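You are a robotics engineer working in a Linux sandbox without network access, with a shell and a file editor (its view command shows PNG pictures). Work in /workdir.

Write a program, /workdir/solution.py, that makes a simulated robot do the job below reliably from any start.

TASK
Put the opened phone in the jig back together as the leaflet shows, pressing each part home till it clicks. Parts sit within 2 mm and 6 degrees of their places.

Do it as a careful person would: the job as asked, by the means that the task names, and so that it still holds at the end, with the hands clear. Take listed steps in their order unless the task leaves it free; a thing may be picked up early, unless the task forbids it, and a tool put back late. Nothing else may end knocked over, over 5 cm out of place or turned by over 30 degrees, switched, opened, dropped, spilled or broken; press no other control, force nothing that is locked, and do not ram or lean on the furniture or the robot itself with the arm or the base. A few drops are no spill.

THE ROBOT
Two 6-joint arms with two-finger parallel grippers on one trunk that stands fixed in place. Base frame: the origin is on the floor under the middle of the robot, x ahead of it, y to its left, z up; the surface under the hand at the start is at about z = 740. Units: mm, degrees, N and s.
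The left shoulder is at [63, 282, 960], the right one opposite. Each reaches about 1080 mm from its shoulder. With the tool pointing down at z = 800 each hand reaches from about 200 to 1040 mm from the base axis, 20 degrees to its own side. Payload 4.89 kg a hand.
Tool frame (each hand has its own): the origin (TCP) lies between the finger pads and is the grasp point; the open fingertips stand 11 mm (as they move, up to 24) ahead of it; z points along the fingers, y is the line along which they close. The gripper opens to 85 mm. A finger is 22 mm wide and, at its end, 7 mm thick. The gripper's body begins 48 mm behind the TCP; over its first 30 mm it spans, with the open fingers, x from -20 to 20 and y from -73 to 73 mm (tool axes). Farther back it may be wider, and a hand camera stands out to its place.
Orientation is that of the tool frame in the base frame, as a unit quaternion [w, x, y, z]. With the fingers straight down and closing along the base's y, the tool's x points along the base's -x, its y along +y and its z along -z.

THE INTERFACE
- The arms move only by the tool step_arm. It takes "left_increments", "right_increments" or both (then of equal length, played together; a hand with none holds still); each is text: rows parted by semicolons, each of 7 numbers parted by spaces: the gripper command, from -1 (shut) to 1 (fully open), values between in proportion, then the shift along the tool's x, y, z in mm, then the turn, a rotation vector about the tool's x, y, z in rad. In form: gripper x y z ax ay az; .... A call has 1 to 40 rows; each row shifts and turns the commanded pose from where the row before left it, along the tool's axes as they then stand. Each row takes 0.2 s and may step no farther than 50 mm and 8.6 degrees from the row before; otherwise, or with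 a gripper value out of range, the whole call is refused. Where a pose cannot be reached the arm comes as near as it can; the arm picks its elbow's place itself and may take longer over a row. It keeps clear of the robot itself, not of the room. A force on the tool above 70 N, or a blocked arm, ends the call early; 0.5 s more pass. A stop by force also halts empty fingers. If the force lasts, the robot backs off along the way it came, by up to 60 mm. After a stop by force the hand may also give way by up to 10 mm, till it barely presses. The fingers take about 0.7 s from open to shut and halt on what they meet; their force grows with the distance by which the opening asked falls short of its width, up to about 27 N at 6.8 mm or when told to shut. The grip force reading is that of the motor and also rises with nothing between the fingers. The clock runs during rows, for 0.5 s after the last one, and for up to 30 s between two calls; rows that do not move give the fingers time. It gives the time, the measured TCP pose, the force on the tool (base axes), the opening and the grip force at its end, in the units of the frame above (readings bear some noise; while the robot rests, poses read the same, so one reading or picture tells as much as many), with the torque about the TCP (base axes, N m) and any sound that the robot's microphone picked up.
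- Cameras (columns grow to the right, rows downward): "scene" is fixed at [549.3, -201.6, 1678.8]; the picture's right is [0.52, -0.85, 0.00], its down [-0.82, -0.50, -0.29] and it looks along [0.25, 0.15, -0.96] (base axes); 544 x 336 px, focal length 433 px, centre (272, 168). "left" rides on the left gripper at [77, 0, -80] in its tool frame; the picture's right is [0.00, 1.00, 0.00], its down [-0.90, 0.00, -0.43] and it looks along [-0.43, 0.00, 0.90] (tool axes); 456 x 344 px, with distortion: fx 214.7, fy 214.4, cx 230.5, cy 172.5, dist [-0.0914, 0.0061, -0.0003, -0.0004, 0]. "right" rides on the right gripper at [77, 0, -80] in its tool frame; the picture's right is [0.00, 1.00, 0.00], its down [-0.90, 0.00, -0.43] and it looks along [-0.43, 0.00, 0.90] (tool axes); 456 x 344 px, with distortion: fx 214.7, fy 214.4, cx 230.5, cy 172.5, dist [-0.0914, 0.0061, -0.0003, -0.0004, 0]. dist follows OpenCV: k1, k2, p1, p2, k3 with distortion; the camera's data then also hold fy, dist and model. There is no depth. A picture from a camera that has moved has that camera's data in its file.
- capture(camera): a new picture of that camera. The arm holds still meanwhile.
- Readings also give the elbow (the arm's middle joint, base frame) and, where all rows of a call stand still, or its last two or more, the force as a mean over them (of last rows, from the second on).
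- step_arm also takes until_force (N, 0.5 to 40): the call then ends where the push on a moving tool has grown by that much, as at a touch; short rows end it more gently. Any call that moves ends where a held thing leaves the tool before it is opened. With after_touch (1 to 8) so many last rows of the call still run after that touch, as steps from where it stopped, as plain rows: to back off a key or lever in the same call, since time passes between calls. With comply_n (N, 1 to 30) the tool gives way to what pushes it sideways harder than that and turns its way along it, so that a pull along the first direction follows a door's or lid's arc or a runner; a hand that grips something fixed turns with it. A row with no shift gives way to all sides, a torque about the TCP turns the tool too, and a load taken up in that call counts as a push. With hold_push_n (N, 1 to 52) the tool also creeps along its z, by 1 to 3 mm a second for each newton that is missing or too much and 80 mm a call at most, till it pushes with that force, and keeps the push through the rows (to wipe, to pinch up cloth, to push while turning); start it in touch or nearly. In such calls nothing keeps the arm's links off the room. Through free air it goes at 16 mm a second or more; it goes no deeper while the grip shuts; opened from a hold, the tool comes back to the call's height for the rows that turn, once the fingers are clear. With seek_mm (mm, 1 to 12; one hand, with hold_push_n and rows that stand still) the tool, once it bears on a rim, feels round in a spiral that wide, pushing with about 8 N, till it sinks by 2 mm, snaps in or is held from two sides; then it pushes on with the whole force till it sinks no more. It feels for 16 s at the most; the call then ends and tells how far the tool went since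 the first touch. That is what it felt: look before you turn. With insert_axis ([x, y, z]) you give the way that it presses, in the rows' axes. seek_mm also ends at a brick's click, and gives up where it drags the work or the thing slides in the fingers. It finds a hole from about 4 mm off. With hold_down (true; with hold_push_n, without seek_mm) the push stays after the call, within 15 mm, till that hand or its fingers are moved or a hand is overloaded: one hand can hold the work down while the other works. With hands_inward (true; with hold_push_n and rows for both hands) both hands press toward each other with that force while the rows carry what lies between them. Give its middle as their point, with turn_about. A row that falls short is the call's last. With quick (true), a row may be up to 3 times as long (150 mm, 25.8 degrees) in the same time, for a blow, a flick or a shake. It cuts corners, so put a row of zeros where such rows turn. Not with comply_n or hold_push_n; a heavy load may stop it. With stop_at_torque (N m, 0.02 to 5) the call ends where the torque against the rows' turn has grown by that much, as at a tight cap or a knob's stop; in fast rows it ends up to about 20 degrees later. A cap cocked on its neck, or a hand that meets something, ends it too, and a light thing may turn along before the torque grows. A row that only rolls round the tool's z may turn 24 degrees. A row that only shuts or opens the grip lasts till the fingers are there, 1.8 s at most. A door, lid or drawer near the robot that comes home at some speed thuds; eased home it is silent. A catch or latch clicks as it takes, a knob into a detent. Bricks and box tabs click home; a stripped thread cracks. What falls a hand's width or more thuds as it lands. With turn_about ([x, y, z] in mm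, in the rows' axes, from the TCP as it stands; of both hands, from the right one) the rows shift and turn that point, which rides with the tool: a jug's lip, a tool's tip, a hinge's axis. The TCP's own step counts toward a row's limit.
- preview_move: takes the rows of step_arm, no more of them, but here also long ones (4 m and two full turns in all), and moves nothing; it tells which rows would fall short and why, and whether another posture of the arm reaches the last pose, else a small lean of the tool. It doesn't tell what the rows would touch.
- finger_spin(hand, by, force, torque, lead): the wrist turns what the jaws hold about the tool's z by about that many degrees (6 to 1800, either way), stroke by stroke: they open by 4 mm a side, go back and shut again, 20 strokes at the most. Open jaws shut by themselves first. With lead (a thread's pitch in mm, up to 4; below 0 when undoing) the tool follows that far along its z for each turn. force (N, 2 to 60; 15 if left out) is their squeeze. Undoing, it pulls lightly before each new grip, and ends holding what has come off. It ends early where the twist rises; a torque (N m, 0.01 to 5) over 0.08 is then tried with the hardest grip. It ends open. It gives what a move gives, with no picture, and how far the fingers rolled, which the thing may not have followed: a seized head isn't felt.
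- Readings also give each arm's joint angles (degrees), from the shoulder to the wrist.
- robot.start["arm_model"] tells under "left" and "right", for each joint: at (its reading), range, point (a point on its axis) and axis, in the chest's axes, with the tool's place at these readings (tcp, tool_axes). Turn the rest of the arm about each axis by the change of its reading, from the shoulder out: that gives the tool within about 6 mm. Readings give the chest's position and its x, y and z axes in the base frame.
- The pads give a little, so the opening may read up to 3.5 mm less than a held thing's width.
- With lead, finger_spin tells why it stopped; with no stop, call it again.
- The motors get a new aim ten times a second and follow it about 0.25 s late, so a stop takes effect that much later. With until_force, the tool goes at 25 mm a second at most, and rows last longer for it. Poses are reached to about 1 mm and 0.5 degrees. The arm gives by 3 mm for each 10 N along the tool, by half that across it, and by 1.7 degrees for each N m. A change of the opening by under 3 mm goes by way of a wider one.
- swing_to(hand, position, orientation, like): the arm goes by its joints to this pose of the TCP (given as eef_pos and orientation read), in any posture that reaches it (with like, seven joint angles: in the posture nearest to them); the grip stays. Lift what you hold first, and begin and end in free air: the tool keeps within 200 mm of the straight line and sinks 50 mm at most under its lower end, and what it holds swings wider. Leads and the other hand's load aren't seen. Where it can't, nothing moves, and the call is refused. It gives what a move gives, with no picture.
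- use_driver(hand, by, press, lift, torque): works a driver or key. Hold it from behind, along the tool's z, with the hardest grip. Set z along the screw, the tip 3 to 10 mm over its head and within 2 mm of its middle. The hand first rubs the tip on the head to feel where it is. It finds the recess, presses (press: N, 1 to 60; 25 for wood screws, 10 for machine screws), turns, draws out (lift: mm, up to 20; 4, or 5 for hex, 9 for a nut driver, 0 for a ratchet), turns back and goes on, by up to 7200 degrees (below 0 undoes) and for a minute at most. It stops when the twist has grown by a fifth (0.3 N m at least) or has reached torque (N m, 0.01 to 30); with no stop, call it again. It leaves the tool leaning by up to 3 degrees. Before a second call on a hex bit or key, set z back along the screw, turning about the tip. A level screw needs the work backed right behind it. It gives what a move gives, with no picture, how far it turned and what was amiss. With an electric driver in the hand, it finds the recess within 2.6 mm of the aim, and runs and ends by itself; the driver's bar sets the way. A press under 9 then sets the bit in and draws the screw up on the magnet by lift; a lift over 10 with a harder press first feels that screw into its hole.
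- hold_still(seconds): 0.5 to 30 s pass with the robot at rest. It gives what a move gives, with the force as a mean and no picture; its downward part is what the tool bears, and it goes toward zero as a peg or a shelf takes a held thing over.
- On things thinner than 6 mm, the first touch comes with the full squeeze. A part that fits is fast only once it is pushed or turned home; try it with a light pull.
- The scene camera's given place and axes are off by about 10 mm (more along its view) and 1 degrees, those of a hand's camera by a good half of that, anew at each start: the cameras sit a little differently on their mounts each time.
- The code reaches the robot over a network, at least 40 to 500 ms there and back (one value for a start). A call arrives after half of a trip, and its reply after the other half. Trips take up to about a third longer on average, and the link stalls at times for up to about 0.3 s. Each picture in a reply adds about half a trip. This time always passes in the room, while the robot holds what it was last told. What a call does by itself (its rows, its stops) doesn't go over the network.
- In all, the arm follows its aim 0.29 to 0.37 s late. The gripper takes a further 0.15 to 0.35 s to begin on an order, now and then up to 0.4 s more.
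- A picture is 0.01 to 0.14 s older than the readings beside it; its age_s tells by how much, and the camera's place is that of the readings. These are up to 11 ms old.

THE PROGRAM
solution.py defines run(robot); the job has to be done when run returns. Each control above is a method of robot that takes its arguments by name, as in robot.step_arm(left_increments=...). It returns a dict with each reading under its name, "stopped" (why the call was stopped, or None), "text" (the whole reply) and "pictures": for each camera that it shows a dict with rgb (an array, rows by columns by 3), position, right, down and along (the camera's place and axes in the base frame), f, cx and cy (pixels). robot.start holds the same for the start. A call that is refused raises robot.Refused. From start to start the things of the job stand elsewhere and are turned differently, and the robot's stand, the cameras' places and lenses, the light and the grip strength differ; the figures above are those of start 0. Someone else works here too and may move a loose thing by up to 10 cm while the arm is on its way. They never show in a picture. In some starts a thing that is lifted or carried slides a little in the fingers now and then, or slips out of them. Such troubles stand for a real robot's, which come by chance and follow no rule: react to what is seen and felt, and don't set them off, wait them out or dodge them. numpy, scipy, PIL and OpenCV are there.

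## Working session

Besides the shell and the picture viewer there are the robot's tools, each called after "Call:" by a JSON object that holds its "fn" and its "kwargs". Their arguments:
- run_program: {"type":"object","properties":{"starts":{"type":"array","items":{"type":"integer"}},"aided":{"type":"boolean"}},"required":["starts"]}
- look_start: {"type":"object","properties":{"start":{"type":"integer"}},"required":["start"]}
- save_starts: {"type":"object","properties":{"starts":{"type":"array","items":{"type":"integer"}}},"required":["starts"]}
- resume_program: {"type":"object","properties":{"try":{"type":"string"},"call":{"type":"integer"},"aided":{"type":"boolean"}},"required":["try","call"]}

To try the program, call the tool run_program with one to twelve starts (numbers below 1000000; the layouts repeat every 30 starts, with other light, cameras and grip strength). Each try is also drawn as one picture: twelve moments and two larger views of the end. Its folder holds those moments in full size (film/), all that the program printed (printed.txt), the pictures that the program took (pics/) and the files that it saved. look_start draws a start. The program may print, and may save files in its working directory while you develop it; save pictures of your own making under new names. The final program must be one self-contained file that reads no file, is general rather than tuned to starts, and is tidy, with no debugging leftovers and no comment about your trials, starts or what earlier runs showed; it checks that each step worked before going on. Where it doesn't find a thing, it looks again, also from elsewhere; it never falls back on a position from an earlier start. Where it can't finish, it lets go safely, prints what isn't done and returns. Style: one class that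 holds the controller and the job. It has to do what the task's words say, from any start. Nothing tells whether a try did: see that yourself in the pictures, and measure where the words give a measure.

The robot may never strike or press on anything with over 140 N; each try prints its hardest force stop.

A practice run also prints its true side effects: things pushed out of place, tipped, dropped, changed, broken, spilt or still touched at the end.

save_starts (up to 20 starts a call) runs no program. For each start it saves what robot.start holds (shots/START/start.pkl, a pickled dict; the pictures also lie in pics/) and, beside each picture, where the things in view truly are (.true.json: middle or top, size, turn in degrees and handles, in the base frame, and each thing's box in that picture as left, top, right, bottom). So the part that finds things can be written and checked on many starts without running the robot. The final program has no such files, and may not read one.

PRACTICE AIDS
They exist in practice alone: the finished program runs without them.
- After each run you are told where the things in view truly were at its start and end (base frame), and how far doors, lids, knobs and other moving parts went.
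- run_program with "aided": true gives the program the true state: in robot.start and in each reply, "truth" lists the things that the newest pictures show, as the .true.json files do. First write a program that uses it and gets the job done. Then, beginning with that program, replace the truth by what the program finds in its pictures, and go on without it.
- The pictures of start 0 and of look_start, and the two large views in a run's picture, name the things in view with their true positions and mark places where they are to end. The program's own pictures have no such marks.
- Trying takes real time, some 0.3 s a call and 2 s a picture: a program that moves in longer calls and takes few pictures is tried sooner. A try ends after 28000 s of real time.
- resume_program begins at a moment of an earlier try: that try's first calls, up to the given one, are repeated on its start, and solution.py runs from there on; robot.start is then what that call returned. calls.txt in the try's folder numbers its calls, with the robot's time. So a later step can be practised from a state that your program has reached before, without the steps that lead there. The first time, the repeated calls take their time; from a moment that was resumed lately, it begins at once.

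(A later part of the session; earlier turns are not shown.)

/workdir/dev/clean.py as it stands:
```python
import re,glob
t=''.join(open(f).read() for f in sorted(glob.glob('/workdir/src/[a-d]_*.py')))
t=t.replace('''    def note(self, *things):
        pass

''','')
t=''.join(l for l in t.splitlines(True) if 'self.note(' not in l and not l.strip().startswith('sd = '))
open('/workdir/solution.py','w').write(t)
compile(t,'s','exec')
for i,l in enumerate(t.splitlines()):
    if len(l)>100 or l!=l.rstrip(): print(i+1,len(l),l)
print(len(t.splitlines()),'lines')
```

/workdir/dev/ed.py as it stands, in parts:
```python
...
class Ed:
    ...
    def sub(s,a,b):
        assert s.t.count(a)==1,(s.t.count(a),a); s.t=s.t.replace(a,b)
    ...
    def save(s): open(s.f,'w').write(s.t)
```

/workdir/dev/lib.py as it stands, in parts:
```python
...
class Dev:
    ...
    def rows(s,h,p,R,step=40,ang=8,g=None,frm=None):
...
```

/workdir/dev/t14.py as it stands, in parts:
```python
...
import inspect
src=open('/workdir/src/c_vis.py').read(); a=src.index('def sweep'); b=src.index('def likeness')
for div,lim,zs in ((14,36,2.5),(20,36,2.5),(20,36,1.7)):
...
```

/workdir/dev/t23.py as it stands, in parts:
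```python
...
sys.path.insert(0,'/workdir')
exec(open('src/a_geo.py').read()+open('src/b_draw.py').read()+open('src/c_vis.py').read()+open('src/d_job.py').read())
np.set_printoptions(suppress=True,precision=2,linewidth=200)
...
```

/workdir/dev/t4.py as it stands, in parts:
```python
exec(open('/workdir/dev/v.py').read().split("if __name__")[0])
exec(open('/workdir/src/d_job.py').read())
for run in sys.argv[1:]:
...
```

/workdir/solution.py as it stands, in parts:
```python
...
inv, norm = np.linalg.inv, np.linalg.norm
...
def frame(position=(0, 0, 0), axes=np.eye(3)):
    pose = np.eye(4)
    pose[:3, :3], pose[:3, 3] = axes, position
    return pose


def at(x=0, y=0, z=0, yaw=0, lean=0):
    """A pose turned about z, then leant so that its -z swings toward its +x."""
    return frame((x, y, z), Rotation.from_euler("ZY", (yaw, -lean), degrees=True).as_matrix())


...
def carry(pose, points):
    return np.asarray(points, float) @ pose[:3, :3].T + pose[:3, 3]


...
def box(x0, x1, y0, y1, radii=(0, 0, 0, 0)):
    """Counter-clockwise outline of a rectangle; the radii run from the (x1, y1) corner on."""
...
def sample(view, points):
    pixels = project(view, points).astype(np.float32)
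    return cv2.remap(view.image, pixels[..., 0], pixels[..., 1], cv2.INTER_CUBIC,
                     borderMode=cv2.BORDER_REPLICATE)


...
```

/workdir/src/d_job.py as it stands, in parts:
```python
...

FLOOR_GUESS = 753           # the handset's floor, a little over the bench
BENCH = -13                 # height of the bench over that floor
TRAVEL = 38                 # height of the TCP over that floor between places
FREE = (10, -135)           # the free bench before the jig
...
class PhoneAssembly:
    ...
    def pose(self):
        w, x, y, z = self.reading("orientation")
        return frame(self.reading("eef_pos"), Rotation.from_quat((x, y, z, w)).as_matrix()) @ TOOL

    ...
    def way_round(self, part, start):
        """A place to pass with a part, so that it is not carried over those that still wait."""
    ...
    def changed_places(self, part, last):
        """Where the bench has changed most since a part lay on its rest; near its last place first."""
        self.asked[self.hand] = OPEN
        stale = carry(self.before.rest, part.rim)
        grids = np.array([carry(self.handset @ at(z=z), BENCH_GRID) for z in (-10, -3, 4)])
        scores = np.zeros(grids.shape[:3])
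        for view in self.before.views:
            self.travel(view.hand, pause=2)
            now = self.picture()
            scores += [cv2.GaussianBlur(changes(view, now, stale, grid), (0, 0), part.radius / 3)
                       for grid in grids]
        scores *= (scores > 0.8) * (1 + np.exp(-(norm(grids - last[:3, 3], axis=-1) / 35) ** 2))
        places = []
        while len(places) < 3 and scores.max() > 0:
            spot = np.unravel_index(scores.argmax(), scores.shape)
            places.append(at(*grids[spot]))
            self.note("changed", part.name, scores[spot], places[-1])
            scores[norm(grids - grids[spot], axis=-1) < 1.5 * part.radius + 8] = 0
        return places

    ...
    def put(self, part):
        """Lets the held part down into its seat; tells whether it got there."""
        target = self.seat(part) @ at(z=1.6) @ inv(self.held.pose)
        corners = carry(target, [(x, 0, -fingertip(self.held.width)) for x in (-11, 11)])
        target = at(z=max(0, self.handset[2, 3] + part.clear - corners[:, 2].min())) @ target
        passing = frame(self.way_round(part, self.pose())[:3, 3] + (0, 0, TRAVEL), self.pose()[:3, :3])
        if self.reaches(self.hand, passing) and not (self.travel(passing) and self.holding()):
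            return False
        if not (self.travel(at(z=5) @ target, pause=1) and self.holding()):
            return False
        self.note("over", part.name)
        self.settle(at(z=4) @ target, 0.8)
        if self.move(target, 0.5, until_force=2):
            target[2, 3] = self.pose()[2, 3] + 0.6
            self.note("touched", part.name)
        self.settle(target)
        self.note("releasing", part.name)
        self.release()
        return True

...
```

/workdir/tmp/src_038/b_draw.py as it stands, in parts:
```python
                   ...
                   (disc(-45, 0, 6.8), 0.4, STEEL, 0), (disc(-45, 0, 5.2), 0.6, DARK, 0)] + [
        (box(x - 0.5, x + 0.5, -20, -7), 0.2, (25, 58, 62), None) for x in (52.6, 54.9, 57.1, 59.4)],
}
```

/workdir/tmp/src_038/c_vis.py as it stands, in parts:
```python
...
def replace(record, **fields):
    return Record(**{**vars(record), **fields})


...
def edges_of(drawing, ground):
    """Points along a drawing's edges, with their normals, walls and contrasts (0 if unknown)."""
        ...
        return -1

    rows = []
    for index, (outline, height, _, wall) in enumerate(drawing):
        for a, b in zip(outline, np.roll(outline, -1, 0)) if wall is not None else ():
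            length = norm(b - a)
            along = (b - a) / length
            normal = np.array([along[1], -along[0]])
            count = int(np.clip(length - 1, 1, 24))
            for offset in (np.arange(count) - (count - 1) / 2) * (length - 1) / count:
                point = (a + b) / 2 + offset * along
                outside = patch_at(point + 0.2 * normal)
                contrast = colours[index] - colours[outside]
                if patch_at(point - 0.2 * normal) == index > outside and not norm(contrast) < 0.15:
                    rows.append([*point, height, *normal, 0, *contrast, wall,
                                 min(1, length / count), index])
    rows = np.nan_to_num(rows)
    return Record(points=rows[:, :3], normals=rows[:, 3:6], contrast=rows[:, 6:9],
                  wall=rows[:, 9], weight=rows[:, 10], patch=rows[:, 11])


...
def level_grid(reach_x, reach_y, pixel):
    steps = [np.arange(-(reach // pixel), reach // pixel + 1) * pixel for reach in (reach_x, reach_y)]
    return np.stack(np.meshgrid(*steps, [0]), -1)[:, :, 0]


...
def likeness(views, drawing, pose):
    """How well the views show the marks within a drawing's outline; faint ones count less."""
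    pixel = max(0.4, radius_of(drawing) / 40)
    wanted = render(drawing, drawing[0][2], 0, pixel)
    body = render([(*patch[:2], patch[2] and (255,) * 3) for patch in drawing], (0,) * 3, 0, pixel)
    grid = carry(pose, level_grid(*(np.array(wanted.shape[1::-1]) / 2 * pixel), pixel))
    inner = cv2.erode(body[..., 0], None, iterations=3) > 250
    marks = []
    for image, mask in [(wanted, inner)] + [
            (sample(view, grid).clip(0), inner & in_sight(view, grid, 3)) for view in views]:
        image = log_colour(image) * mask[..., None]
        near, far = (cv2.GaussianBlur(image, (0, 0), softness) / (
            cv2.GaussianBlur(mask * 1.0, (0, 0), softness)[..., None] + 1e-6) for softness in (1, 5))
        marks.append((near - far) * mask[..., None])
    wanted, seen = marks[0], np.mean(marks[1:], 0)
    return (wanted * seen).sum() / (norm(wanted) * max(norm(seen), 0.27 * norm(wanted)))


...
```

```bash
cd /workdir && cat dev/ed.py && cat > /tmp/e1.py <<'EOF'
import sys; sys.path.insert(0,'dev')
from ed import Ed
e=Ed('src/b_draw.py')
e.sub('''        (box(x - 0.5, x + 0.5, -20, -7), 0.2, (25, 58, 62), None) for x in (52.6, 54.9, 57.1, 59.4)],''',
'''        (box(x - 0.5, x + 0.5, -20, -7), 0.2, (25, 58, 62), None)
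        for x in (52.6, 54.9, 57.1, 59.4)],''')
e.save()
e=Ed('src/c_vis.py')
e.sub('''    steps = [np.arange(-(reach // pixel), reach // pixel + 1) * pixel for reach in (reach_x, reach_y)]''',
'''    steps = [np.arange(-count, count + 1) * pixel for count in (reach_x // pixel, reach_y // pixel)]''')
e.sub('''        near, far = (cv2.GaussianBlur(image, (0, 0), softness) / (
            cv2.GaussianBlur(mask * 1.0, (0, 0), softness)[..., None] + 1e-6) for softness in (1, 5))''',
'''        near, far = (cv2.GaussianBlur(image, (0, 0), softness)
                     / (cv2.GaussianBlur(mask * 1.0, (0, 0), softness)[..., None] + 1e-6)
                     for softness in (1, 5))''')
e.sub('''                    rows.append([*point, height, *normal, 0, *contrast, wall,
                                 min(1, length / count), index])''',
'''                    rows.append([*point, height, *normal, 0, *contrast, wall, weight])''')
e.sub('''            count = int(np.clip(length - 1, 1, 24))
''','''            count = int(np.clip(length - 1, 1, 24))
            weight = min(1, length / count)
''')
e.sub(''', weight=rows[:, 10], patch=rows[:, 11])''',''', weight=rows[:, 10])''')
e.save()
e=Ed('src/d_job.py')
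e.sub('''        """Where the bench has changed most since a part lay on its rest; near its last place first."""''',
'''        """Where the bench has changed most since a part lay on its rest; the likeliest first."""''')
e.sub('''        passing = frame(self.way_round(part, self.pose())[:3, 3] + (0, 0, TRAVEL), self.pose()[:3, :3])
''','''        passing = self.pose()
        passing[:3, 3] = self.way_round(part, passing)[:3, 3] + (0, 0, TRAVEL)
''')
e.sub('''FLOOR_GUESS = 753           # the handset's floor, a little over the bench
BENCH = -13                 # height of the bench over that floor
''','''BENCH = -13                 # height of the bench over the handset's floor
FLOOR_GUESS = 740 - BENCH   # height of that floor, until it has been measured
''')
e.save()
EOF
python3 /tmp/e1.py && grep -n "\.patch\b" src/*.py dev/hooks.py; python3 dev/clean.py && python3 -m pyflakes solution.py 2>&1 | head; python3 -c "
import solution as s
print(len(s.PARTS), s.level_grid(360,240,1.5).shape, s.edges_of(s.HANDSET,s.JIG).weight.sum())"; grep -n "note" solution.py
```

```text
import sys
class Ed:
    def __init__(s,f): s.f='/workdir/'+f; s.t=open(s.f).read()
    def sub(s,a,b):
        assert s.t.count(a)==1,(s.t.count(a),a); s.t=s.t.replace(a,b)
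    def between(s,a,b,new):
        i=s.t.index(a); j=s.t.index(b,i); s.t=s.t[:i]+new+s.t[j:]
    def save(s): open(s.f,'w').write(s.t)
1244 lines
python3.13: No module named pyflakes
13 (321, 481, 3) 382.0
732:        """Looks down on places and notes where the parts may lie, the likeliest first."""
902:        """Measures a part at the places noted for it; None if it is at none of them."""
1183:        """Takes the held part to its seat and notes where it has gone.
```

```bash
cd /workdir && rm -rf tmp/src_039 && cp -r src tmp/src_039 && cp solution.py tmp/solution_039.py && md5sum solution.py
```

```text
6f6e6bb8b55f681e55eb9e4f3462b48e  solution.py
```

Call:
{"fn": "run_program", "kwargs": {"starts": [72,73,74,75,76,77,78,79,80,81,82,83]}}

```text
start 72: the simulator could not run this start; take another

start 73: the simulator could not run this start; take another

start 74: the simulator could not run this start; take another

start 75: the simulator could not run this start; take another

start 76: the simulator could not run this start; take another

start 77: the simulator could not run this start; take another

start 78: the simulator could not run this start; take another

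start 79: the simulator could not run this start; take another

start 80: the simulator could not run this start; take another

start 81: the simulator could not run this start; take another

start 82: the simulator could not run this start; take another

start 83: the simulator could not run this start; take another
```

```bash
cd /workdir && df -h . /tmp && free -g && ls && ls -lt runs 2>/dev/null | head -8; du -sh * 2>/dev/null | sort -h | tail -8; ps -eo pid,user,pcpu,pmem,etime,cmd --sort=-pmem | head -8
```

```text
Filesystem      Size  Used Avail Use% Mounted on
/dev/vda        252G   16G   66G  20% /
/dev/vda        252G   16G   66G  20% /
               total        used        free      shared  buff/cache   available
Mem:               3           0           2           0           1           3
Swap:              0           0           0
dev
pics
runs
shots
solution.py
src
start0
tmp
total 2124
drwxr-xr-x 4 agent agent 16384 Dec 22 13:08 038_start65
drwxr-xr-x 4 agent agent 20480 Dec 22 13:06 038_start71
drwxr-xr-x 4 agent agent 20480 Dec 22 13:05 038_start70
drwxr-xr-x 4 agent agent 16384 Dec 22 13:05 038_start66
drwxr-xr-x 4 agent agent 12288 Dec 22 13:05 038_start69
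drwxr-xr-x 4 agent agent 12288 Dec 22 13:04 038_start68
drwxr-xr-x 4 agent agent 12288 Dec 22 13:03 038_start62
4.0K	pics
64K	solution.py
72K	src
364K	dev
808K	start0
34M	tmp
65M	shots
15G	runs
  PID USER     %CPU %MEM     ELAPSED CMD
    1 root      1.8  0.3       48:38 /process_api --firecracker-init --addr 0.0.0.0:2024 --max-ws-buffer-size 32768 --block-local-connections --log-vsock-port 5002 --control-vsock-port 5001 --listen-vsock-port 2024 --tcp-readiness-only --auth-required
 3214 agent     0.0  0.1       38:06 bash /dev/fd/3
 4547 agent     0.0  0.1       00:00 ps -eo pid,user,pcpu,pmem,etime,cmd --sort=-pmem
 4548 agent     0.0  0.0       00:00 head -8
 4535 agent     0.0  0.0       00:00 bash /dev/fd/3
 4536 agent     0.0  0.0       00:00 bash /dev/fd/3
```

Call:
{"fn": "run_program", "kwargs": {"starts": [84,85,86,87,88,89,90,91,92,93,94,95]}}

```text
start 84: the program ran to its end; ended at 1015 s after 625 calls; force stops 0; side effects: none; picture: runs/040_start84/film.png
truly, at the start (base frame, mm): earpiece middle [632.0, 105.0, 755.0], turned -56.0 degrees; small camera middle [675.0, 138.0, 755.0], turned -56.0 degrees; green port board middle [917.0, -212.0, 755.0], turned -39.0 degrees; blue main board middle [515.0, 107.0, 754.0], turned 34.0 degrees; large shield can middle [526.0, 30.0, 753.0], turned -56.0 degrees; small shield can middle [577.0, 66.0, 753.0], turned -56.0 degrees; large camera middle [650.0, 191.0, 755.0], turned -56.0 degrees; sim card middle [970.0, -150.0, 753.0], turned -39.0 degrees; grey camera cover middle [591.0, 159.0, 752.0], turned -56.0 degrees; black loudspeaker middle [870.0, -174.0, 753.0], turned -39.0 degrees; orange-tipped battery middle [842.0, -258.0, 756.0], turned 141.0 degrees; teal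 back cover middle [816.0, 51.0, 758.0], turned -52.0 degrees; phone leaflet middle [914.0, 235.0, 873.0], turned -42.0 degrees; blue parts rest middle [578.0, 117.0, 746.0], turned -56.0 degrees; open handset middle [742.0, -50.0, 754.0], turned -45.0 degrees; blue parts rest middle [816.0, 51.0, 749.0], turned -52.0 degrees
truly, at the end (base frame, mm): earpiece middle [699.0, -7.0, 755.0], turned -45.0 degrees; small camera middle [712.0, 5.0, 755.0], turned -136.0 degrees; green port board middle [777.0, -96.0, 755.0], turned -44.0 degrees; blue main board middle [738.0, -46.0, 754.0], turned -44.0 degrees; large shield can middle [737.0, -22.0, 755.0], turned -44.0 degrees; small shield can middle [698.0, -31.0, 755.0], turned -44.0 degrees; large camera middle [710.0, -18.0, 756.0], turned -134.0 degrees; sim card middle [716.0, -45.0, 755.0], turned -45.0 degrees; grey camera cover middle [706.0, -13.0, 757.0], turned -45.0 degrees; black loudspeaker middle [783.0, -91.0, 757.0], turned -45.0 degrees; teal back cover middle [742.0, -50.0, 758.0], turned -45.0 degrees

start 85: the program ran to its end; ended at 1026 s after 686 calls; force stops 0; side effects: none; picture: runs/040_start85/film.png
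truly, at the start (base frame, mm): green port board middle [955.0, -189.0, 755.0], turned -49.0 degrees; blue main board middle [589.0, 94.0, 754.0], turned 48.0 degrees; large shield can middle [619.0, 22.0, 753.0], turned -42.0 degrees; small shield can middle [659.0, 69.0, 753.0], turned -42.0 degrees; large camera middle [698.0, 209.0, 755.0], turned -42.0 degrees; sim card middle [1018.0, -137.0, 753.0], turned -49.0 degrees; grey camera cover middle [649.0, 164.0, 752.0], turned -42.0 degrees; black loudspeaker middle [915.0, -144.0, 753.0], turned -49.0 degrees; orange-tipped battery middle [872.0, -221.0, 756.0], turned 131.0 degrees; teal back cover middle [874.0, 22.0, 758.0], turned -47.0 degrees; blue parts rest middle [647.0, 120.0, 746.0], turned -42.0 degrees; open handset middle [742.0, -50.0, 754.0], turned -45.0 degrees; phone leaflet middle [975.0, 154.0, 873.0], turned -42.0 degrees
truly, at the end (base frame, mm): teal back cover middle [742.0, -50.0, 758.0], turned -45.0 degrees

start 86: the program ran to its end; ended at 996 s after 670 calls; force stops 0; side effects: none; picture: runs/040_start86/film.png
truly, at the start (base frame, mm): earpiece middle [692.0, 138.0, 755.0], turned -34.0 degrees; small camera middle [718.0, 185.0, 755.0], turned -34.0 degrees; green port board middle [900.0, -243.0, 755.0], turned -54.0 degrees; blue main board middle [583.0, 94.0, 754.0], turned 56.0 degrees; large shield can middle [623.0, 27.0, 753.0], turned -34.0 degrees; small shield can middle [656.0, 80.0, 753.0], turned -34.0 degrees; large camera middle [675.0, 224.0, 755.0], turned -34.0 degrees; sim card middle [968.0, -196.0, 753.0], turned -54.0 degrees; grey camera cover middle [633.0, 172.0, 752.0], turned -34.0 degrees; black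 loudspeaker middle [865.0, -194.0, 753.0], turned -54.0 degrees; orange-tipped battery middle [816.0, -267.0, 756.0], turned 126.0 degrees; teal back cover middle [851.0, 38.0, 758.0], turned -20.0 degrees; open handset middle [742.0, -50.0, 754.0], turned -45.0 degrees; blue parts rest middle [885.0, -217.0, 746.0], turned -54.0 degrees; blue parts rest middle [637.0, 128.0, 746.0], turned -34.0 degrees; charger board middle [967.0, -313.0, 757.0], turned -45.0 degrees
truly, at the end (base frame, mm): earpiece middle [699.0, -6.0, 755.0], turned -44.0 degrees; green port board middle [777.0, -96.0, 755.0], turned -46.0 degrees; blue main board middle [738.0, -45.0, 754.0], turned -44.0 degrees; large shield can middle [737.0, -22.0, 755.0], turned -44.0 degrees; small shield can middle [698.0, -31.0, 755.0], turned -45.0 degrees; large camera middle [710.0, -18.0, 756.0], turned 46.0 degrees; sim card middle [716.0, -44.0, 755.0], turned -46.0 degrees; grey camera cover middle [705.0, -13.0, 757.0], turned -45.0 degrees; black loudspeaker middle [783.0, -90.0, 757.0], turned -45.0 degrees; orange-tipped battery middle [751.0, -69.0, 756.0], turned -45.0 degrees; teal back cover middle [742.0, -49.0, 758.0], turned -45.0 degrees

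start 87: the program ran to its end; ended at 1104 s after 653 calls; force stops 0; side effects: none; picture: runs/040_start87/film.png
truly, at the start (base frame, mm): earpiece middle [618.0, 61.0, 755.0], turned -65.0 degrees; green port board middle [894.0, -212.0, 755.0], turned -58.0 degrees; blue main board middle [503.0, 81.0, 754.0], turned 25.0 degrees; large shield can middle [502.0, 4.0, 753.0], turned -65.0 degrees; small shield can middle [557.0, 31.0, 753.0], turned -65.0 degrees; large camera middle [649.0, 144.0, 755.0], turned -65.0 degrees; sim card middle [964.0, -170.0, 753.0], turned -58.0 degrees; grey camera cover middle [586.0, 122.0, 752.0], turned -65.0 degrees; black loudspeaker middle [862.0, -161.0, 753.0], turned -58.0 degrees; orange-tipped battery middle [808.0, -231.0, 756.0], turned 122.0 degrees; teal back cover middle [842.0, 45.0, 758.0], turned -45.0 degrees; blue parts rest middle [567.0, 82.0, 746.0], turned -65.0 degrees; open handset middle [742.0, -50.0, 754.0], turned -45.0 degrees; blue parts rest middle [842.0, 45.0, 749.0], turned -45.0 degrees
truly, at the end (base frame, mm): earpiece middle [699.0, -6.0, 755.0], turned -45.0 degrees; green port board middle [777.0, -96.0, 755.0], turned -45.0 degrees; blue main board middle [738.0, -46.0, 754.0], turned -46.0 degrees; large shield can middle [737.0, -22.0, 755.0], turned -46.0 degrees; small shield can middle [698.0, -30.0, 755.0], turned -46.0 degrees; large camera middle [711.0, -18.0, 756.0], turned -135.0 degrees; grey camera cover middle [706.0, -13.0, 757.0], turned -45.0 degrees; black loudspeaker middle [783.0, -90.0, 757.0], turned -45.0 degrees; orange-tipped battery middle [751.0, -69.0, 756.0], turned -45.0 degrees; teal back cover middle [742.0, -50.0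, 758.0], turned -45.0 degrees

start 88: the program ran to its end; ended at 853 s after 582 calls; force stops 0; side effects: none; picture: runs/040_start88/film.png
truly, at the start (base frame, mm): earpiece middle [651.0, 145.0, 755.0], turned -26.0 degrees; small camera middle [671.0, 195.0, 755.0], turned -26.0 degrees; green port board middle [899.0, -196.0, 755.0], turned -33.0 degrees; blue main board middle [549.0, 88.0, 754.0], turned 64.0 degrees; large shield can middle [598.0, 27.0, 753.0], turned -26.0 degrees; small shield can middle [623.0, 83.0, 753.0], turned -26.0 degrees; large camera middle [623.0, 228.0, 755.0], turned -26.0 degrees; sim card middle [945.0, -128.0, 753.0], turned -33.0 degrees; grey camera cover middle [588.0, 172.0, 752.0], turned -26.0 degrees; black loudspeaker middle [849.0, -164.0, 753.0], turned -33.0 degrees; orange-tipped battery middle [829.0, -250.0, 756.0], turned 147.0 degrees; teal back cover middle [814.0, 73.0, 758.0], turned -50.0 degrees; blue parts rest middle [599.0, 129.0, 746.0], turned -26.0 degrees; open handset middle [742.0, -50.0, 754.0], turned -45.0 degrees; blue parts rest middle [875.0, -178.0, 746.0], turned -33.0 degrees; charger board middle [967.0, -313.0, 757.0], turned -45.0 degrees
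truly, at the end (base frame, mm): earpiece middle [700.0, -7.0, 755.0], turned -45.0 degrees; green port board middle [778.0, -96.0, 755.0], turned -47.0 degrees; blue main board middle [739.0, -46.0, 754.0], turned -45.0 degrees; large shield can middle [738.0, -22.0, 755.0], turned -44.0 degrees; small shield can middle [698.0, -31.0, 755.0], turned -44.0 degrees; large camera middle [711.0, -18.0, 756.0], turned 45.0 degrees; grey camera cover middle [706.0, -13.0, 757.0], turned -45.0 degrees; black loudspeaker middle [783.0, -91.0, 757.0], turned -45.0 degrees; orange-tipped battery middle [751.0, -69.0, 756.0], turned -45.0 degrees; teal back cover middle [743.0, -50.0, 758.0], turned -45.0 degrees

start 89: the program ran to its end; ended at 999 s after 618 calls; force stops 0; side effects: none; picture: runs/040_start89/film.png
truly, at the start (base frame, mm): earpiece middle [672.0, 136.0, 755.0], turned -40.0 degrees; small camera middle [704.0, 180.0, 755.0], turned -40.0 degrees; green port board middle [915.0, -207.0, 755.0], turned -46.0 degrees; blue main board middle [560.0, 104.0, 754.0], turned 50.0 degrees; large shield can middle [593.0, 33.0, 753.0], turned -40.0 degrees; small shield can middle [631.0, 82.0, 753.0], turned -40.0 degrees; large camera middle [664.0, 223.0, 755.0], turned -40.0 degrees; sim card middle [975.0, -151.0, 753.0], turned -46.0 degrees; grey camera cover middle [617.0, 176.0, 752.0], turned -40.0 degrees; black loudspeaker middle [873.0, -164.0, 753.0], turned -46.0 degrees; orange-tipped battery middle [834.0, -243.0, 756.0], turned 134.0 degrees; teal back cover middle [848.0, 3.0, 758.0], turned -64.0 degrees; open handset middle [742.0, -50.0, 754.0], turned -45.0 degrees; blue parts rest middle [896.0, -184.0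, 746.0], turned -46.0 degrees; blue parts rest middle [617.0, 132.0, 746.0], turned -40.0 degrees; blue parts rest middle [848.0, 3.0, 749.0], turned -64.0 degrees
truly, at the end (base frame, mm): green port board middle [777.0, -95.0, 755.0], turned -44.0 degrees; blue main board middle [738.0, -45.0, 754.0], turned -45.0 degrees; large shield can middle [737.0, -22.0, 755.0], turned -44.0 degrees; small shield can middle [698.0, -30.0, 755.0], turned -45.0 degrees; large camera middle [711.0, -17.0, 756.0], turned 45.0 degrees; sim card middle [716.0, -44.0, 755.0], turned -45.0 degrees; grey camera cover middle [706.0, -12.0, 757.0], turned -45.0 degrees; black loudspeaker middle [783.0, -90.0, 757.0], turned -45.0 degrees; orange-tipped battery middle [751.0, -69.0, 756.0], turned -45.0 degrees; teal back cover middle [742.0, -49.0, 758.0], turned -45.0 degrees

start 90: the program ran to its end; ended at 915 s after 611 calls; force stops 0; side effects: none; picture: runs/040_start90/film.png
truly, at the start (base frame, mm): earpiece middle [708.0, 107.0, 755.0], turned -47.0 degrees; green port board middle [933.0, -166.0, 755.0], turned -43.0 degrees; blue main board middle [592.0, 90.0, 754.0], turned 43.0 degrees; large shield can middle [615.0, 16.0, 753.0], turned -47.0 degrees; small shield can middle [659.0, 59.0, 753.0], turned -47.0 degrees; large camera middle [711.0, 195.0, 755.0], turned -47.0 degrees; sim card middle [991.0, -108.0, 753.0], turned -43.0 degrees; grey camera cover middle [659.0, 154.0, 752.0], turned -47.0 degrees; black loudspeaker middle [890.0, -125.0, 753.0], turned -43.0 degrees; orange-tipped battery middle [855.0, -206.0, 756.0], turned 137.0 degrees; teal back cover middle [840.0, 30.0, 758.0], turned -36.0 degrees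; blue parts rest middle [653.0, 111.0, 746.0], turned -47.0 degrees; open handset middle [742.0, -50.0, 754.0], turned -45.0 degrees; phone leaflet middle [959.0, 162.0, 873.0], turned -40.0 degrees; blue parts rest middle [913.0, -144.0, 746.0], turned -43.0 degrees; blue parts rest middle [840.0, 30.0, 749.0], turned -36.0 degrees
truly, at the end (base frame, mm): green port board middle [778.0, -96.0, 755.0], turned -47.0 degrees; blue main board middle [739.0, -46.0, 754.0], turned -45.0 degrees; large shield can middle [738.0, -22.0, 755.0], turned -45.0 degrees; small shield can middle [698.0, -31.0, 755.0], turned -47.0 degrees; large camera middle [711.0, -18.0, 756.0], turned -135.0 degrees; sim card middle [716.0, -44.0, 755.0], turned -45.0 degrees; grey camera cover middle [706.0, -13.0, 757.0], turned -45.0 degrees; black loudspeaker middle [784.0, -91.0, 757.0], turned -45.0 degrees; orange-tipped battery middle [752.0, -69.0, 756.0], turned -45.0 degrees; teal back cover middle [743.0, -50.0, 758.0], turned -45.0 degrees

start 91: the program ran to its end; ended at 931 s after 619 calls; force stops 0; side effects: none; picture: runs/040_start91/film.png
truly, at the start (base frame, mm): earpiece middle [620.0, 113.0, 755.0], turned -28.0 degrees; small camera middle [642.0, 162.0, 755.0], turned -28.0 degrees; green port board middle [899.0, -220.0, 755.0], turned -44.0 degrees; blue main board middle [517.0, 57.0, 754.0], turned 62.0 degrees; large shield can middle [564.0, -5.0, 753.0], turned -28.0 degrees; small shield can middle [591.0, 51.0, 753.0], turned -28.0 degrees; large camera middle [594.0, 196.0, 755.0], turned -28.0 degrees; sim card middle [958.0, -163.0, 753.0], turned -44.0 degrees; grey camera cover middle [558.0, 140.0, 752.0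], turned -28.0 degrees; black loudspeaker middle [856.0, -178.0, 753.0], turned -44.0 degrees; orange-tipped battery middle [819.0, -259.0, 756.0], turned 136.0 degrees; teal back cover middle [847.0, 16.0, 758.0], turned -44.0 degrees; blue parts rest middle [567.0, 97.0, 746.0], turned -28.0 degrees; phone leaflet middle [988.0, 137.0, 873.0], turned -48.0 degrees; blue parts rest middle [847.0, 16.0, 749.0], turned -44.0 degrees; open handset middle [742.0, -50.0, 754.0], turned -45.0 degrees
truly, at the end (base frame, mm): earpiece middle [699.0, -6.0, 755.0], turned -46.0 degrees; small camera middle [712.0, 6.0, 755.0], turned 45.0 degrees; green port board middle [778.0, -96.0, 755.0], turned -46.0 degrees; blue main board middle [739.0, -45.0, 754.0], turned -45.0 degrees; large shield can middle [738.0, -22.0, 755.0], turned -44.0 degrees; small shield can middle [698.0, -30.0, 755.0], turned -45.0 degrees; large camera middle [711.0, -17.0, 756.0], turned 46.0 degrees; sim card middle [716.0, -44.0, 755.0], turned -45.0 degrees; grey camera cover middle [706.0, -13.0, 757.0], turned -45.0 degrees; black loudspeaker middle [783.0, -90.0, 757.0], turned -45.0 degrees; orange-tipped battery middle [751.0, -69.0, 756.0], turned -45.0 degrees; teal back cover middle [743.0, -49.0, 758.0], turned -45.0 degrees

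start 92: the program ran to its end; ended at 1026 s after 614 calls; force stops 0; side effects: none; picture: runs/040_start92/film.png
truly, at the start (base frame, mm): earpiece middle [615.0, 88.0, 755.0], turned -67.0 degrees; green port board middle [943.0, -195.0, 755.0], turned -42.0 degrees; blue main board middle [501.0, 111.0, 754.0], turned 23.0 degrees; large shield can middle [497.0, 33.0, 753.0], turned -67.0 degrees; small shield can middle [553.0, 59.0, 753.0], turned -67.0 degrees; large camera middle [648.0, 169.0, 755.0], turned -67.0 degrees; sim card middle [1000.0, -135.0, 753.0], turned -42.0 degrees; grey camera cover middle [585.0, 149.0, 752.0], turned -67.0 degrees; black loudspeaker middle [899.0, -154.0, 753.0], turned -42.0 degrees; orange-tipped battery middle [866.0, -236.0, 756.0], turned 138.0 degrees; teal back cover middle [855.0, 4.0, 758.0], turned -52.0 degrees; blue parts rest middle [565.0, 110.0, 746.0], turned -67.0 degrees; open handset middle [742.0, -50.0, 754.0], turned -45.0 degrees; phone leaflet middle [955.0, 166.0, 873.0], turned -42.0 degrees; blue parts rest middle [855.0, 4.0, 749.0], turned -52.0 degrees; blue parts rest middle [922.0, -173.0, 746.0], turned -42.0 degrees
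truly, at the end (base frame, mm): earpiece middle [700.0, -7.0, 755.0], turned -45.0 degrees; green port board middle [778.0, -96.0, 755.0], turned -44.0 degrees; blue main board middle [739.0, -46.0, 754.0], turned -45.0 degrees; large shield can middle [738.0, -22.0, 755.0], turned -45.0 degrees; small shield can middle [698.0, -31.0, 755.0], turned -45.0 degrees; large camera middle [711.0, -18.0, 756.0], turned -135.0 degrees; grey camera cover middle [706.0, -13.0, 757.0], turned -45.0 degrees; black loudspeaker middle [784.0, -91.0, 757.0], turned -44.0 degrees; orange-tipped battery middle [752.0, -69.0, 756.0], turned -45.0 degrees; teal back cover middle [743.0, -50.0, 758.0], turned -45.0 degrees

start 93: the program ran to its end; ended at 1258 s after 681 calls; force stops 0; side effects: none; picture: runs/040_start93/film.png
truly, at the start (base frame, mm): earpiece middle [640.0, 119.0, 755.0], turned -38.0 degrees; small camera middle [669.0, 164.0, 755.0], turned -38.0 degrees; green port board middle [907.0, -208.0, 755.0], turned -32.0 degrees; blue main board middle [528.0, 83.0, 754.0], turned 52.0 degrees; large shield can middle [563.0, 14.0, 753.0], turned -38.0 degrees; small shield can middle [599.0, 64.0, 753.0], turned -38.0 degrees; large camera middle [628.0, 206.0, 755.0], turned -38.0 degrees; sim card middle [952.0, -139.0, 753.0], turned -32.0 degrees; grey camera cover middle [583.0, 158.0, 752.0], turned -38.0 degrees; black loudspeaker middle [856.0, -176.0, 753.0], turned -32.0 degrees; orange-tipped battery middle [837.0, -263.0, 756.0], turned 148.0 degrees; teal back cover middle [789.0, 63.0, 758.0], turned -38.0 degrees; open handset middle [742.0, -49.0, 754.0], turned -45.0 degrees; blue parts rest middle [585.0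, 114.0, 746.0], turned -38.0 degrees; blue parts rest middle [789.0, 63.0, 749.0], turned -38.0 degrees; phone leaflet middle [981.0, 127.0, 873.0], turned -45.0 degrees
truly, at the end (base frame, mm): earpiece middle [699.0, -6.0, 755.0], turned -42.0 degrees; small camera middle [712.0, 6.0, 755.0], turned 47.0 degrees; green port board middle [777.0, -96.0, 755.0], turned -45.0 degrees; blue main board middle [739.0, -45.0, 754.0], turned -44.0 degrees; large shield can middle [737.0, -22.0, 755.0], turned -44.0 degrees; small shield can middle [698.0, -31.0, 755.0], turned -43.0 degrees; large camera middle [710.0, -18.0, 756.0], turned -44.0 degrees; sim card middle [716.0, -44.0, 755.0], turned -45.0 degrees; grey camera cover middle [705.0, -13.0, 757.0], turned -45.0 degrees; black loudspeaker middle [783.0, -90.0, 757.0], turned -45.0 degrees; teal back cover middle [742.0, -49.0, 758.0], turned -45.0 degrees

start 94: the program ran to its end; ended at 982 s after 691 calls; force stops 0; side effects: none; picture: runs/040_start94/film.png
truly, at the start (base frame, mm): earpiece middle [650.0, 111.0, 755.0], turned -60.0 degrees; green port board middle [942.0, -193.0, 755.0], turned -53.0 degrees; blue main board middle [533.0, 119.0, 754.0], turned 30.0 degrees; large shield can middle [540.0, 42.0, 753.0], turned -60.0 degrees; small shield can middle [592.0, 75.0, 753.0], turned -60.0 degrees; large camera middle [672.0, 196.0, 755.0], turned -60.0 degrees; sim card middle [1009.0, -145.0, 753.0], turned -53.0 degrees; grey camera cover middle [612.0, 168.0, 752.0], turned -60.0 degrees; black loudspeaker middle [906.0, -145.0, 753.0], turned -53.0 degrees; orange-tipped battery middle [857.0, -218.0, 756.0], turned 127.0 degrees; teal back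 cover middle [830.0, 51.0, 758.0], turned -41.0 degrees; blue parts rest middle [597.0, 126.0, 746.0], turned -60.0 degrees; open handset middle [742.0, -50.0, 754.0], turned -45.0 degrees; blue parts rest middle [830.0, 51.0, 749.0], turned -41.0 degrees
truly, at the end (base frame, mm): blue main board middle [739.0, -45.0, 754.0], turned -45.0 degrees; large shield can middle [738.0, -22.0, 755.0], turned -45.0 degrees; small shield can middle [698.0, -30.0, 755.0], turned -45.0 degrees; large camera middle [711.0, -17.0, 756.0], turned -135.0 degrees; grey camera cover middle [706.0, -13.0, 757.0], turned -45.0 degrees; orange-tipped battery middle [751.0, -69.0, 756.0], turned -45.0 degrees; teal back cover middle [743.0, -49.0, 758.0], turned -45.0 degrees

start 95: the program ran to its end; ended at 980 s after 672 calls; force stops 0; side effects: none; picture: runs/040_start95/film.png
truly, at the start (base frame, mm): earpiece middle [597.0, 72.0, 755.0], turned -29.0 degrees; small camera middle [620.0, 121.0, 755.0], turned -29.0 degrees; green port board middle [901.0, -211.0, 755.0], turned -49.0 degrees; blue main board middle [493.0, 19.0, 754.0], turned 61.0 degrees; large shield can middle [538.0, -44.0, 753.0], turned -29.0 degrees; small shield can middle [566.0, 12.0, 753.0], turned -29.0 degrees; large camera middle [573.0, 156.0, 755.0], turned -29.0 degrees; sim card middle [964.0, -159.0, 753.0], turned -49.0 degrees; grey camera cover middle [536.0, 101.0, 752.0], turned -29.0 degrees; black loudspeaker middle [861.0, -165.0, 753.0], turned -49.0 degrees; orange-tipped battery middle [818.0, -242.0, 756.0], turned 131.0 degrees; teal back cover middle [858.0, 39.0, 758.0], turned -43.0 degrees; blue parts rest middle [544.0, 58.0, 746.0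], turned -29.0 degrees; blue parts rest middle [882.0, -187.0, 746.0], turned -49.0 degrees; open handset middle [742.0, -50.0, 754.0], turned -45.0 degrees
truly, at the end (base frame, mm): teal back cover middle [742.0, -49.0, 758.0], turned -45.0 degrees
```

```bash
cd /workdir && ls runs/040_start85 && for d in runs/040_*; do echo "$d printed=$(wc -c < $d/printed.txt) pics=$(ls $d/pics | grep -c png)"; cat $d/printed.txt; done; head -c 1500 runs/040_start85/calls.txt; echo; tail -n 12 runs/040_start85/calls.txt | cut -c1-220; ls runs/040_start85/pics | tail -20; ls runs/040_start85/film
```

```text
calls.txt
film
film.png
pics
printed.txt
solution.py
runs/040_start84 printed=0 pics=121
runs/040_start85 printed=0 pics=150
runs/040_start86 printed=0 pics=121
runs/040_start87 printed=0 pics=121
runs/040_start88 printed=0 pics=121
runs/040_start89 printed=0 pics=121
runs/040_start90 printed=0 pics=121
runs/040_start91 printed=0 pics=125
runs/040_start92 printed=0 pics=121
runs/040_start93 printed=0 pics=133
runs/040_start94 printed=0 pics=121
runs/040_start95 printed=0 pics=133
1 1.4 s step_arm
2 3.9 s step_arm
3 6.2 s step_arm
4 6.3 s capture
5 9.2 s step_arm
6 9.3 s capture
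7 13.3 s step_arm
8 13.4 s capture
9 16.2 s step_arm
10 16.3 s capture
11 20.1 s step_arm
12 20.2 s capture
13 24.1 s step_arm
14 24.2 s capture
15 27.1 s step_arm
16 27.1 s capture
17 31.0 s step_arm
18 31.1 s capture
19 33.4 s step_arm
20 33.5 s capture
21 36.6 s step_arm
22 36.7 s capture
23 41.5 s step_arm
24 41.6 s capture
25 45.8 s step_arm
26 45.9 s capture
27 50.5 s step_arm
28 50.6 s capture
29 54.1 s step_arm
30 54.2 s capture
31 58.6 s step_arm
32 58.7 s capture
33 60.6 s step_arm
34 60.7 s capture
35 62.6 s step_arm
36 62.7 s capture
37 64.3 s step_arm
38 64.4 s capture
39 66.5 s step_arm
40 66.6 s capture
41 69.5 s step_arm
42 69.6 s capture
43 72.0 s step_arm
44 72.9 s step_arm
45 74.0 s step_arm
46 75.9 s step_arm
47 77.0 s step_arm
48 78.0 s step_arm
49 80.5 s step_arm
50 83.0 s step_arm
51 85.1 s step_arm
52 86.9 s step_arm
53 89.2 s step_arm
54 90.5 s step_arm
55 91.5 s step_arm
56 92.8 s step_arm
57 95.8 s step_arm
58 96.9 s step_arm
59 98.0 s step_arm
60 100.8 s step_arm
61 101.9 s step_arm
62 103.0 s step_arm
63 104.1 s step_arm
64 105.2 s step_arm
65 107.0 s step_arm
66 108.3 s step_arm
67 111.8 s step_arm
68 111.9 s capture
69 115.2 s step_arm
70 116.2 s step_arm
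71 118.7 s step_arm
72 119.7 s step_arm
73 123.2 s step_arm
74 123.3 s capture
75 125.9 s step_arm
76 126.0 s capture
77 128.0 s step_arm
78 128.1 s capture
79 129.8 s step_arm
80 129.9 s capture
675 1010.6 s step_arm
676 1010.7 s capture
677 1011.9 s step_arm
678 1012.7 s step_arm
679 1013.8 s step_arm
680 1014.9 s step_arm
681 1017.7 s step_arm
682 1018.8 s step_arm
683 1020.3 s step_arm
684 1020.4 s capture
685 1021.6 s step_arm
686 1025.8 s step_arm
691_left.json
691_left.png
693_left.json
693_left.png
695_left.json
695_left.png
697_left.json
697_left.png
699_left.json
699_left.png
701_left.json
701_left.png
703_left.json
703_left.png
706_left.json
706_left.png
732_left.json
732_left.png
741_left.json
741_left.png
00_0s.png
01_41s.png
02_83s.png
03_123s.png
04_173s.png
05_240s.png
06_370s.png
07_512s.png
08_664s.png
09_777s.png
10_918s.png
11_1026s.png
```

View /workdir/runs/040_start85/film.png

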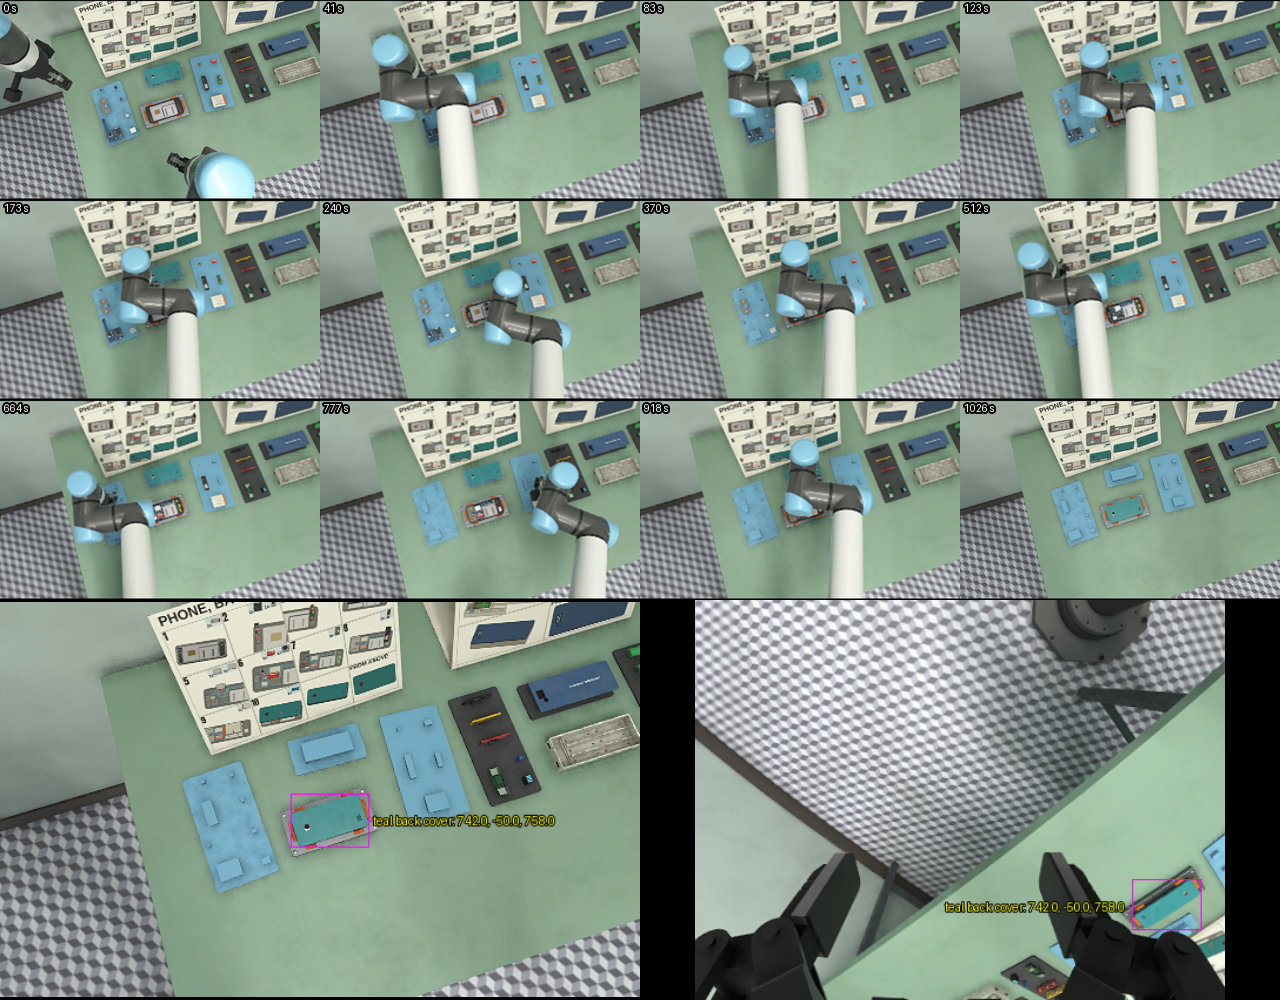

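```bash
cd /workdir && cat runs/040_start85/pics/741_left.json; echo; cat > dev/final_check.py <<'EOF'
import sys,glob,json,os; sys.path.insert(0,'/workdir')
import numpy as np, cv2
import solution as S
run=sys.argv[1]
H=S.at(742.4,-49.8,752.6,-45)
def load(f):
    d=json.load(open(f)); im=cv2.imread(f[:-5]+'.png')[...,::-1].astype(np.float32)
    cam=S.frame(d['position'],S.Rotation.from_matrix(np.c_[d['right'],d['down'],d['along']]).as_matrix())
    return S.Record(image=im,camera=cam,hand=cam@S.inv(S.CAMERA),opening=0,lens=(d['f'],d['fy'],d['cx'],d['cy'],*d['dist'][:4]))
P={p.name:p for p in S.PARTS}
def seat(p): return H@(P[p.base].seat if p.base else np.eye(4))@p.seat
rows=[]
for d in sorted(glob.glob(f'/workdir/runs/{run}_*'),key=lambda s:int(s.split('start')[1])):
    fs=sorted([f for f in glob.glob(d+'/pics/*.json') if 'scene' not in f],key=lambda f:int(os.path.basename(f).split('_')[0]))
    last={};cnt={}
    for f in fs:
        j=json.load(open(f))
        if j['along'][2]>-0.9 or j['position'][2]>925: continue
        # inspect views stand right over a seat
        c=np.array(j['position'])
        al=np.array(j['along'])
        if abs(np.degrees(np.arccos(-al[2]))-21.5)>2.5: continue
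        last.setdefault('all',[]).append((f,c))
    cs=np.array([c for f,c in last['all']])
    exp={n:seat(p)[:3,3]+(0,0,128+0.3*p.radius) for n,p in P.items()}
    off={}
    for hand in ('left','right'):
        sub=np.array([c for f,c in last['all'] if hand in os.path.basename(f)])
        if not len(sub): continue
        cands=[c-e for c in sub for e in exp.values() if np.linalg.norm(c-e)<25]
        E=np.array(list(exp.values()))
        off[hand]=min(cands,key=lambda o:np.minimum(np.linalg.norm(sub[:,None]-o-E,axis=-1).min(1),4).sum()) if cands else np.zeros(3)
    for f,c in last['all']:
        o=off['left' if 'left' in os.path.basename(f) else 'right']
        n=min(exp,key=lambda n:np.linalg.norm(c-o-exp[n]))
        if np.linalg.norm(c-o-exp[n])<4.5: last[n]=f; cnt[n]=cnt.get(n,0)+1
    print(os.path.basename(d),len(fs),'left' if any('left' in f and '000_' not in f for f in fs) else '',{n:cnt.get(n,0) for n in P if cnt.get(n,0)!=2})
    tiles=[]
    for n in ('sim card','battery','back cover'):
        if n not in last: tiles.append(np.zeros((241,481,3),np.uint8)); continue
        v=load(last[n]); o=off['left' if 'left' in os.path.basename(last[n]) else 'right']
        g=S.carry(S.at(*o)@H@S.at(z=3),S.level_grid(80,40,1/3-1e-9))[::-1]
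        t=S.sample(v,np.ascontiguousarray(g)).clip(0,255).astype(np.uint8).copy()
        cv2.putText(t,d.split('_')[-1],(4,14),0,0.5,(255,255,0),1); tiles.append(t)
    rows.append(np.hstack(tiles))
for k in range(0,len(rows),6):
    cv2.imwrite(f'/workdir/tmp/check_{run}_{k//6}.png',np.vstack(rows[k:k+6])[...,::-1])
EOF
python3 dev/final_check.py 040
```

```text
{"position": [743.8, -47.4, 911.5], "right": [-0.7089, 0.7053, -0.0008], "down": [0.6549, 0.6586, 0.3707], "along": [0.262, 0.2622, -0.9288], "f": 214.7, "cx": 230.5, "cy": 172.5, "fy": 214.4, "dist": [-0.0914, 0.0061, -0.0003, -0.0004, 0], "model": "radial", "age_s": 0.029}
040_start84 120  {}
040_start85 149 left {'main board': 4, 'back cover': 0}
040_start86 120  {}
040_start87 120  {'small can': 1}
040_start88 120  {}
040_start89 120  {}
040_start90 120  {}
040_start91 124  {}
040_start92 120  {}
040_start93 132  {'back cover': 1}
040_start94 120  {}
040_start95 132 left {'main board': 4, 'back cover': 0}
```

```bash
cd /workdir && python3 - <<'EOF'
t=open('dev/final_check.py').read()
t=t.replace("    tiles=[]\n","    tiles=[]\n    if 'left' in os.path.basename(fs[-1]): off['left']=np.array(json.load(open(fs[-1]))['position'])-exp['back cover']\n    last['back cover']=fs[-1]\n")
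open('dev/final_check.py','w').write(t)
EOF
python3 dev/final_check.py 040 >/dev/null
```

```text
(no output)
```

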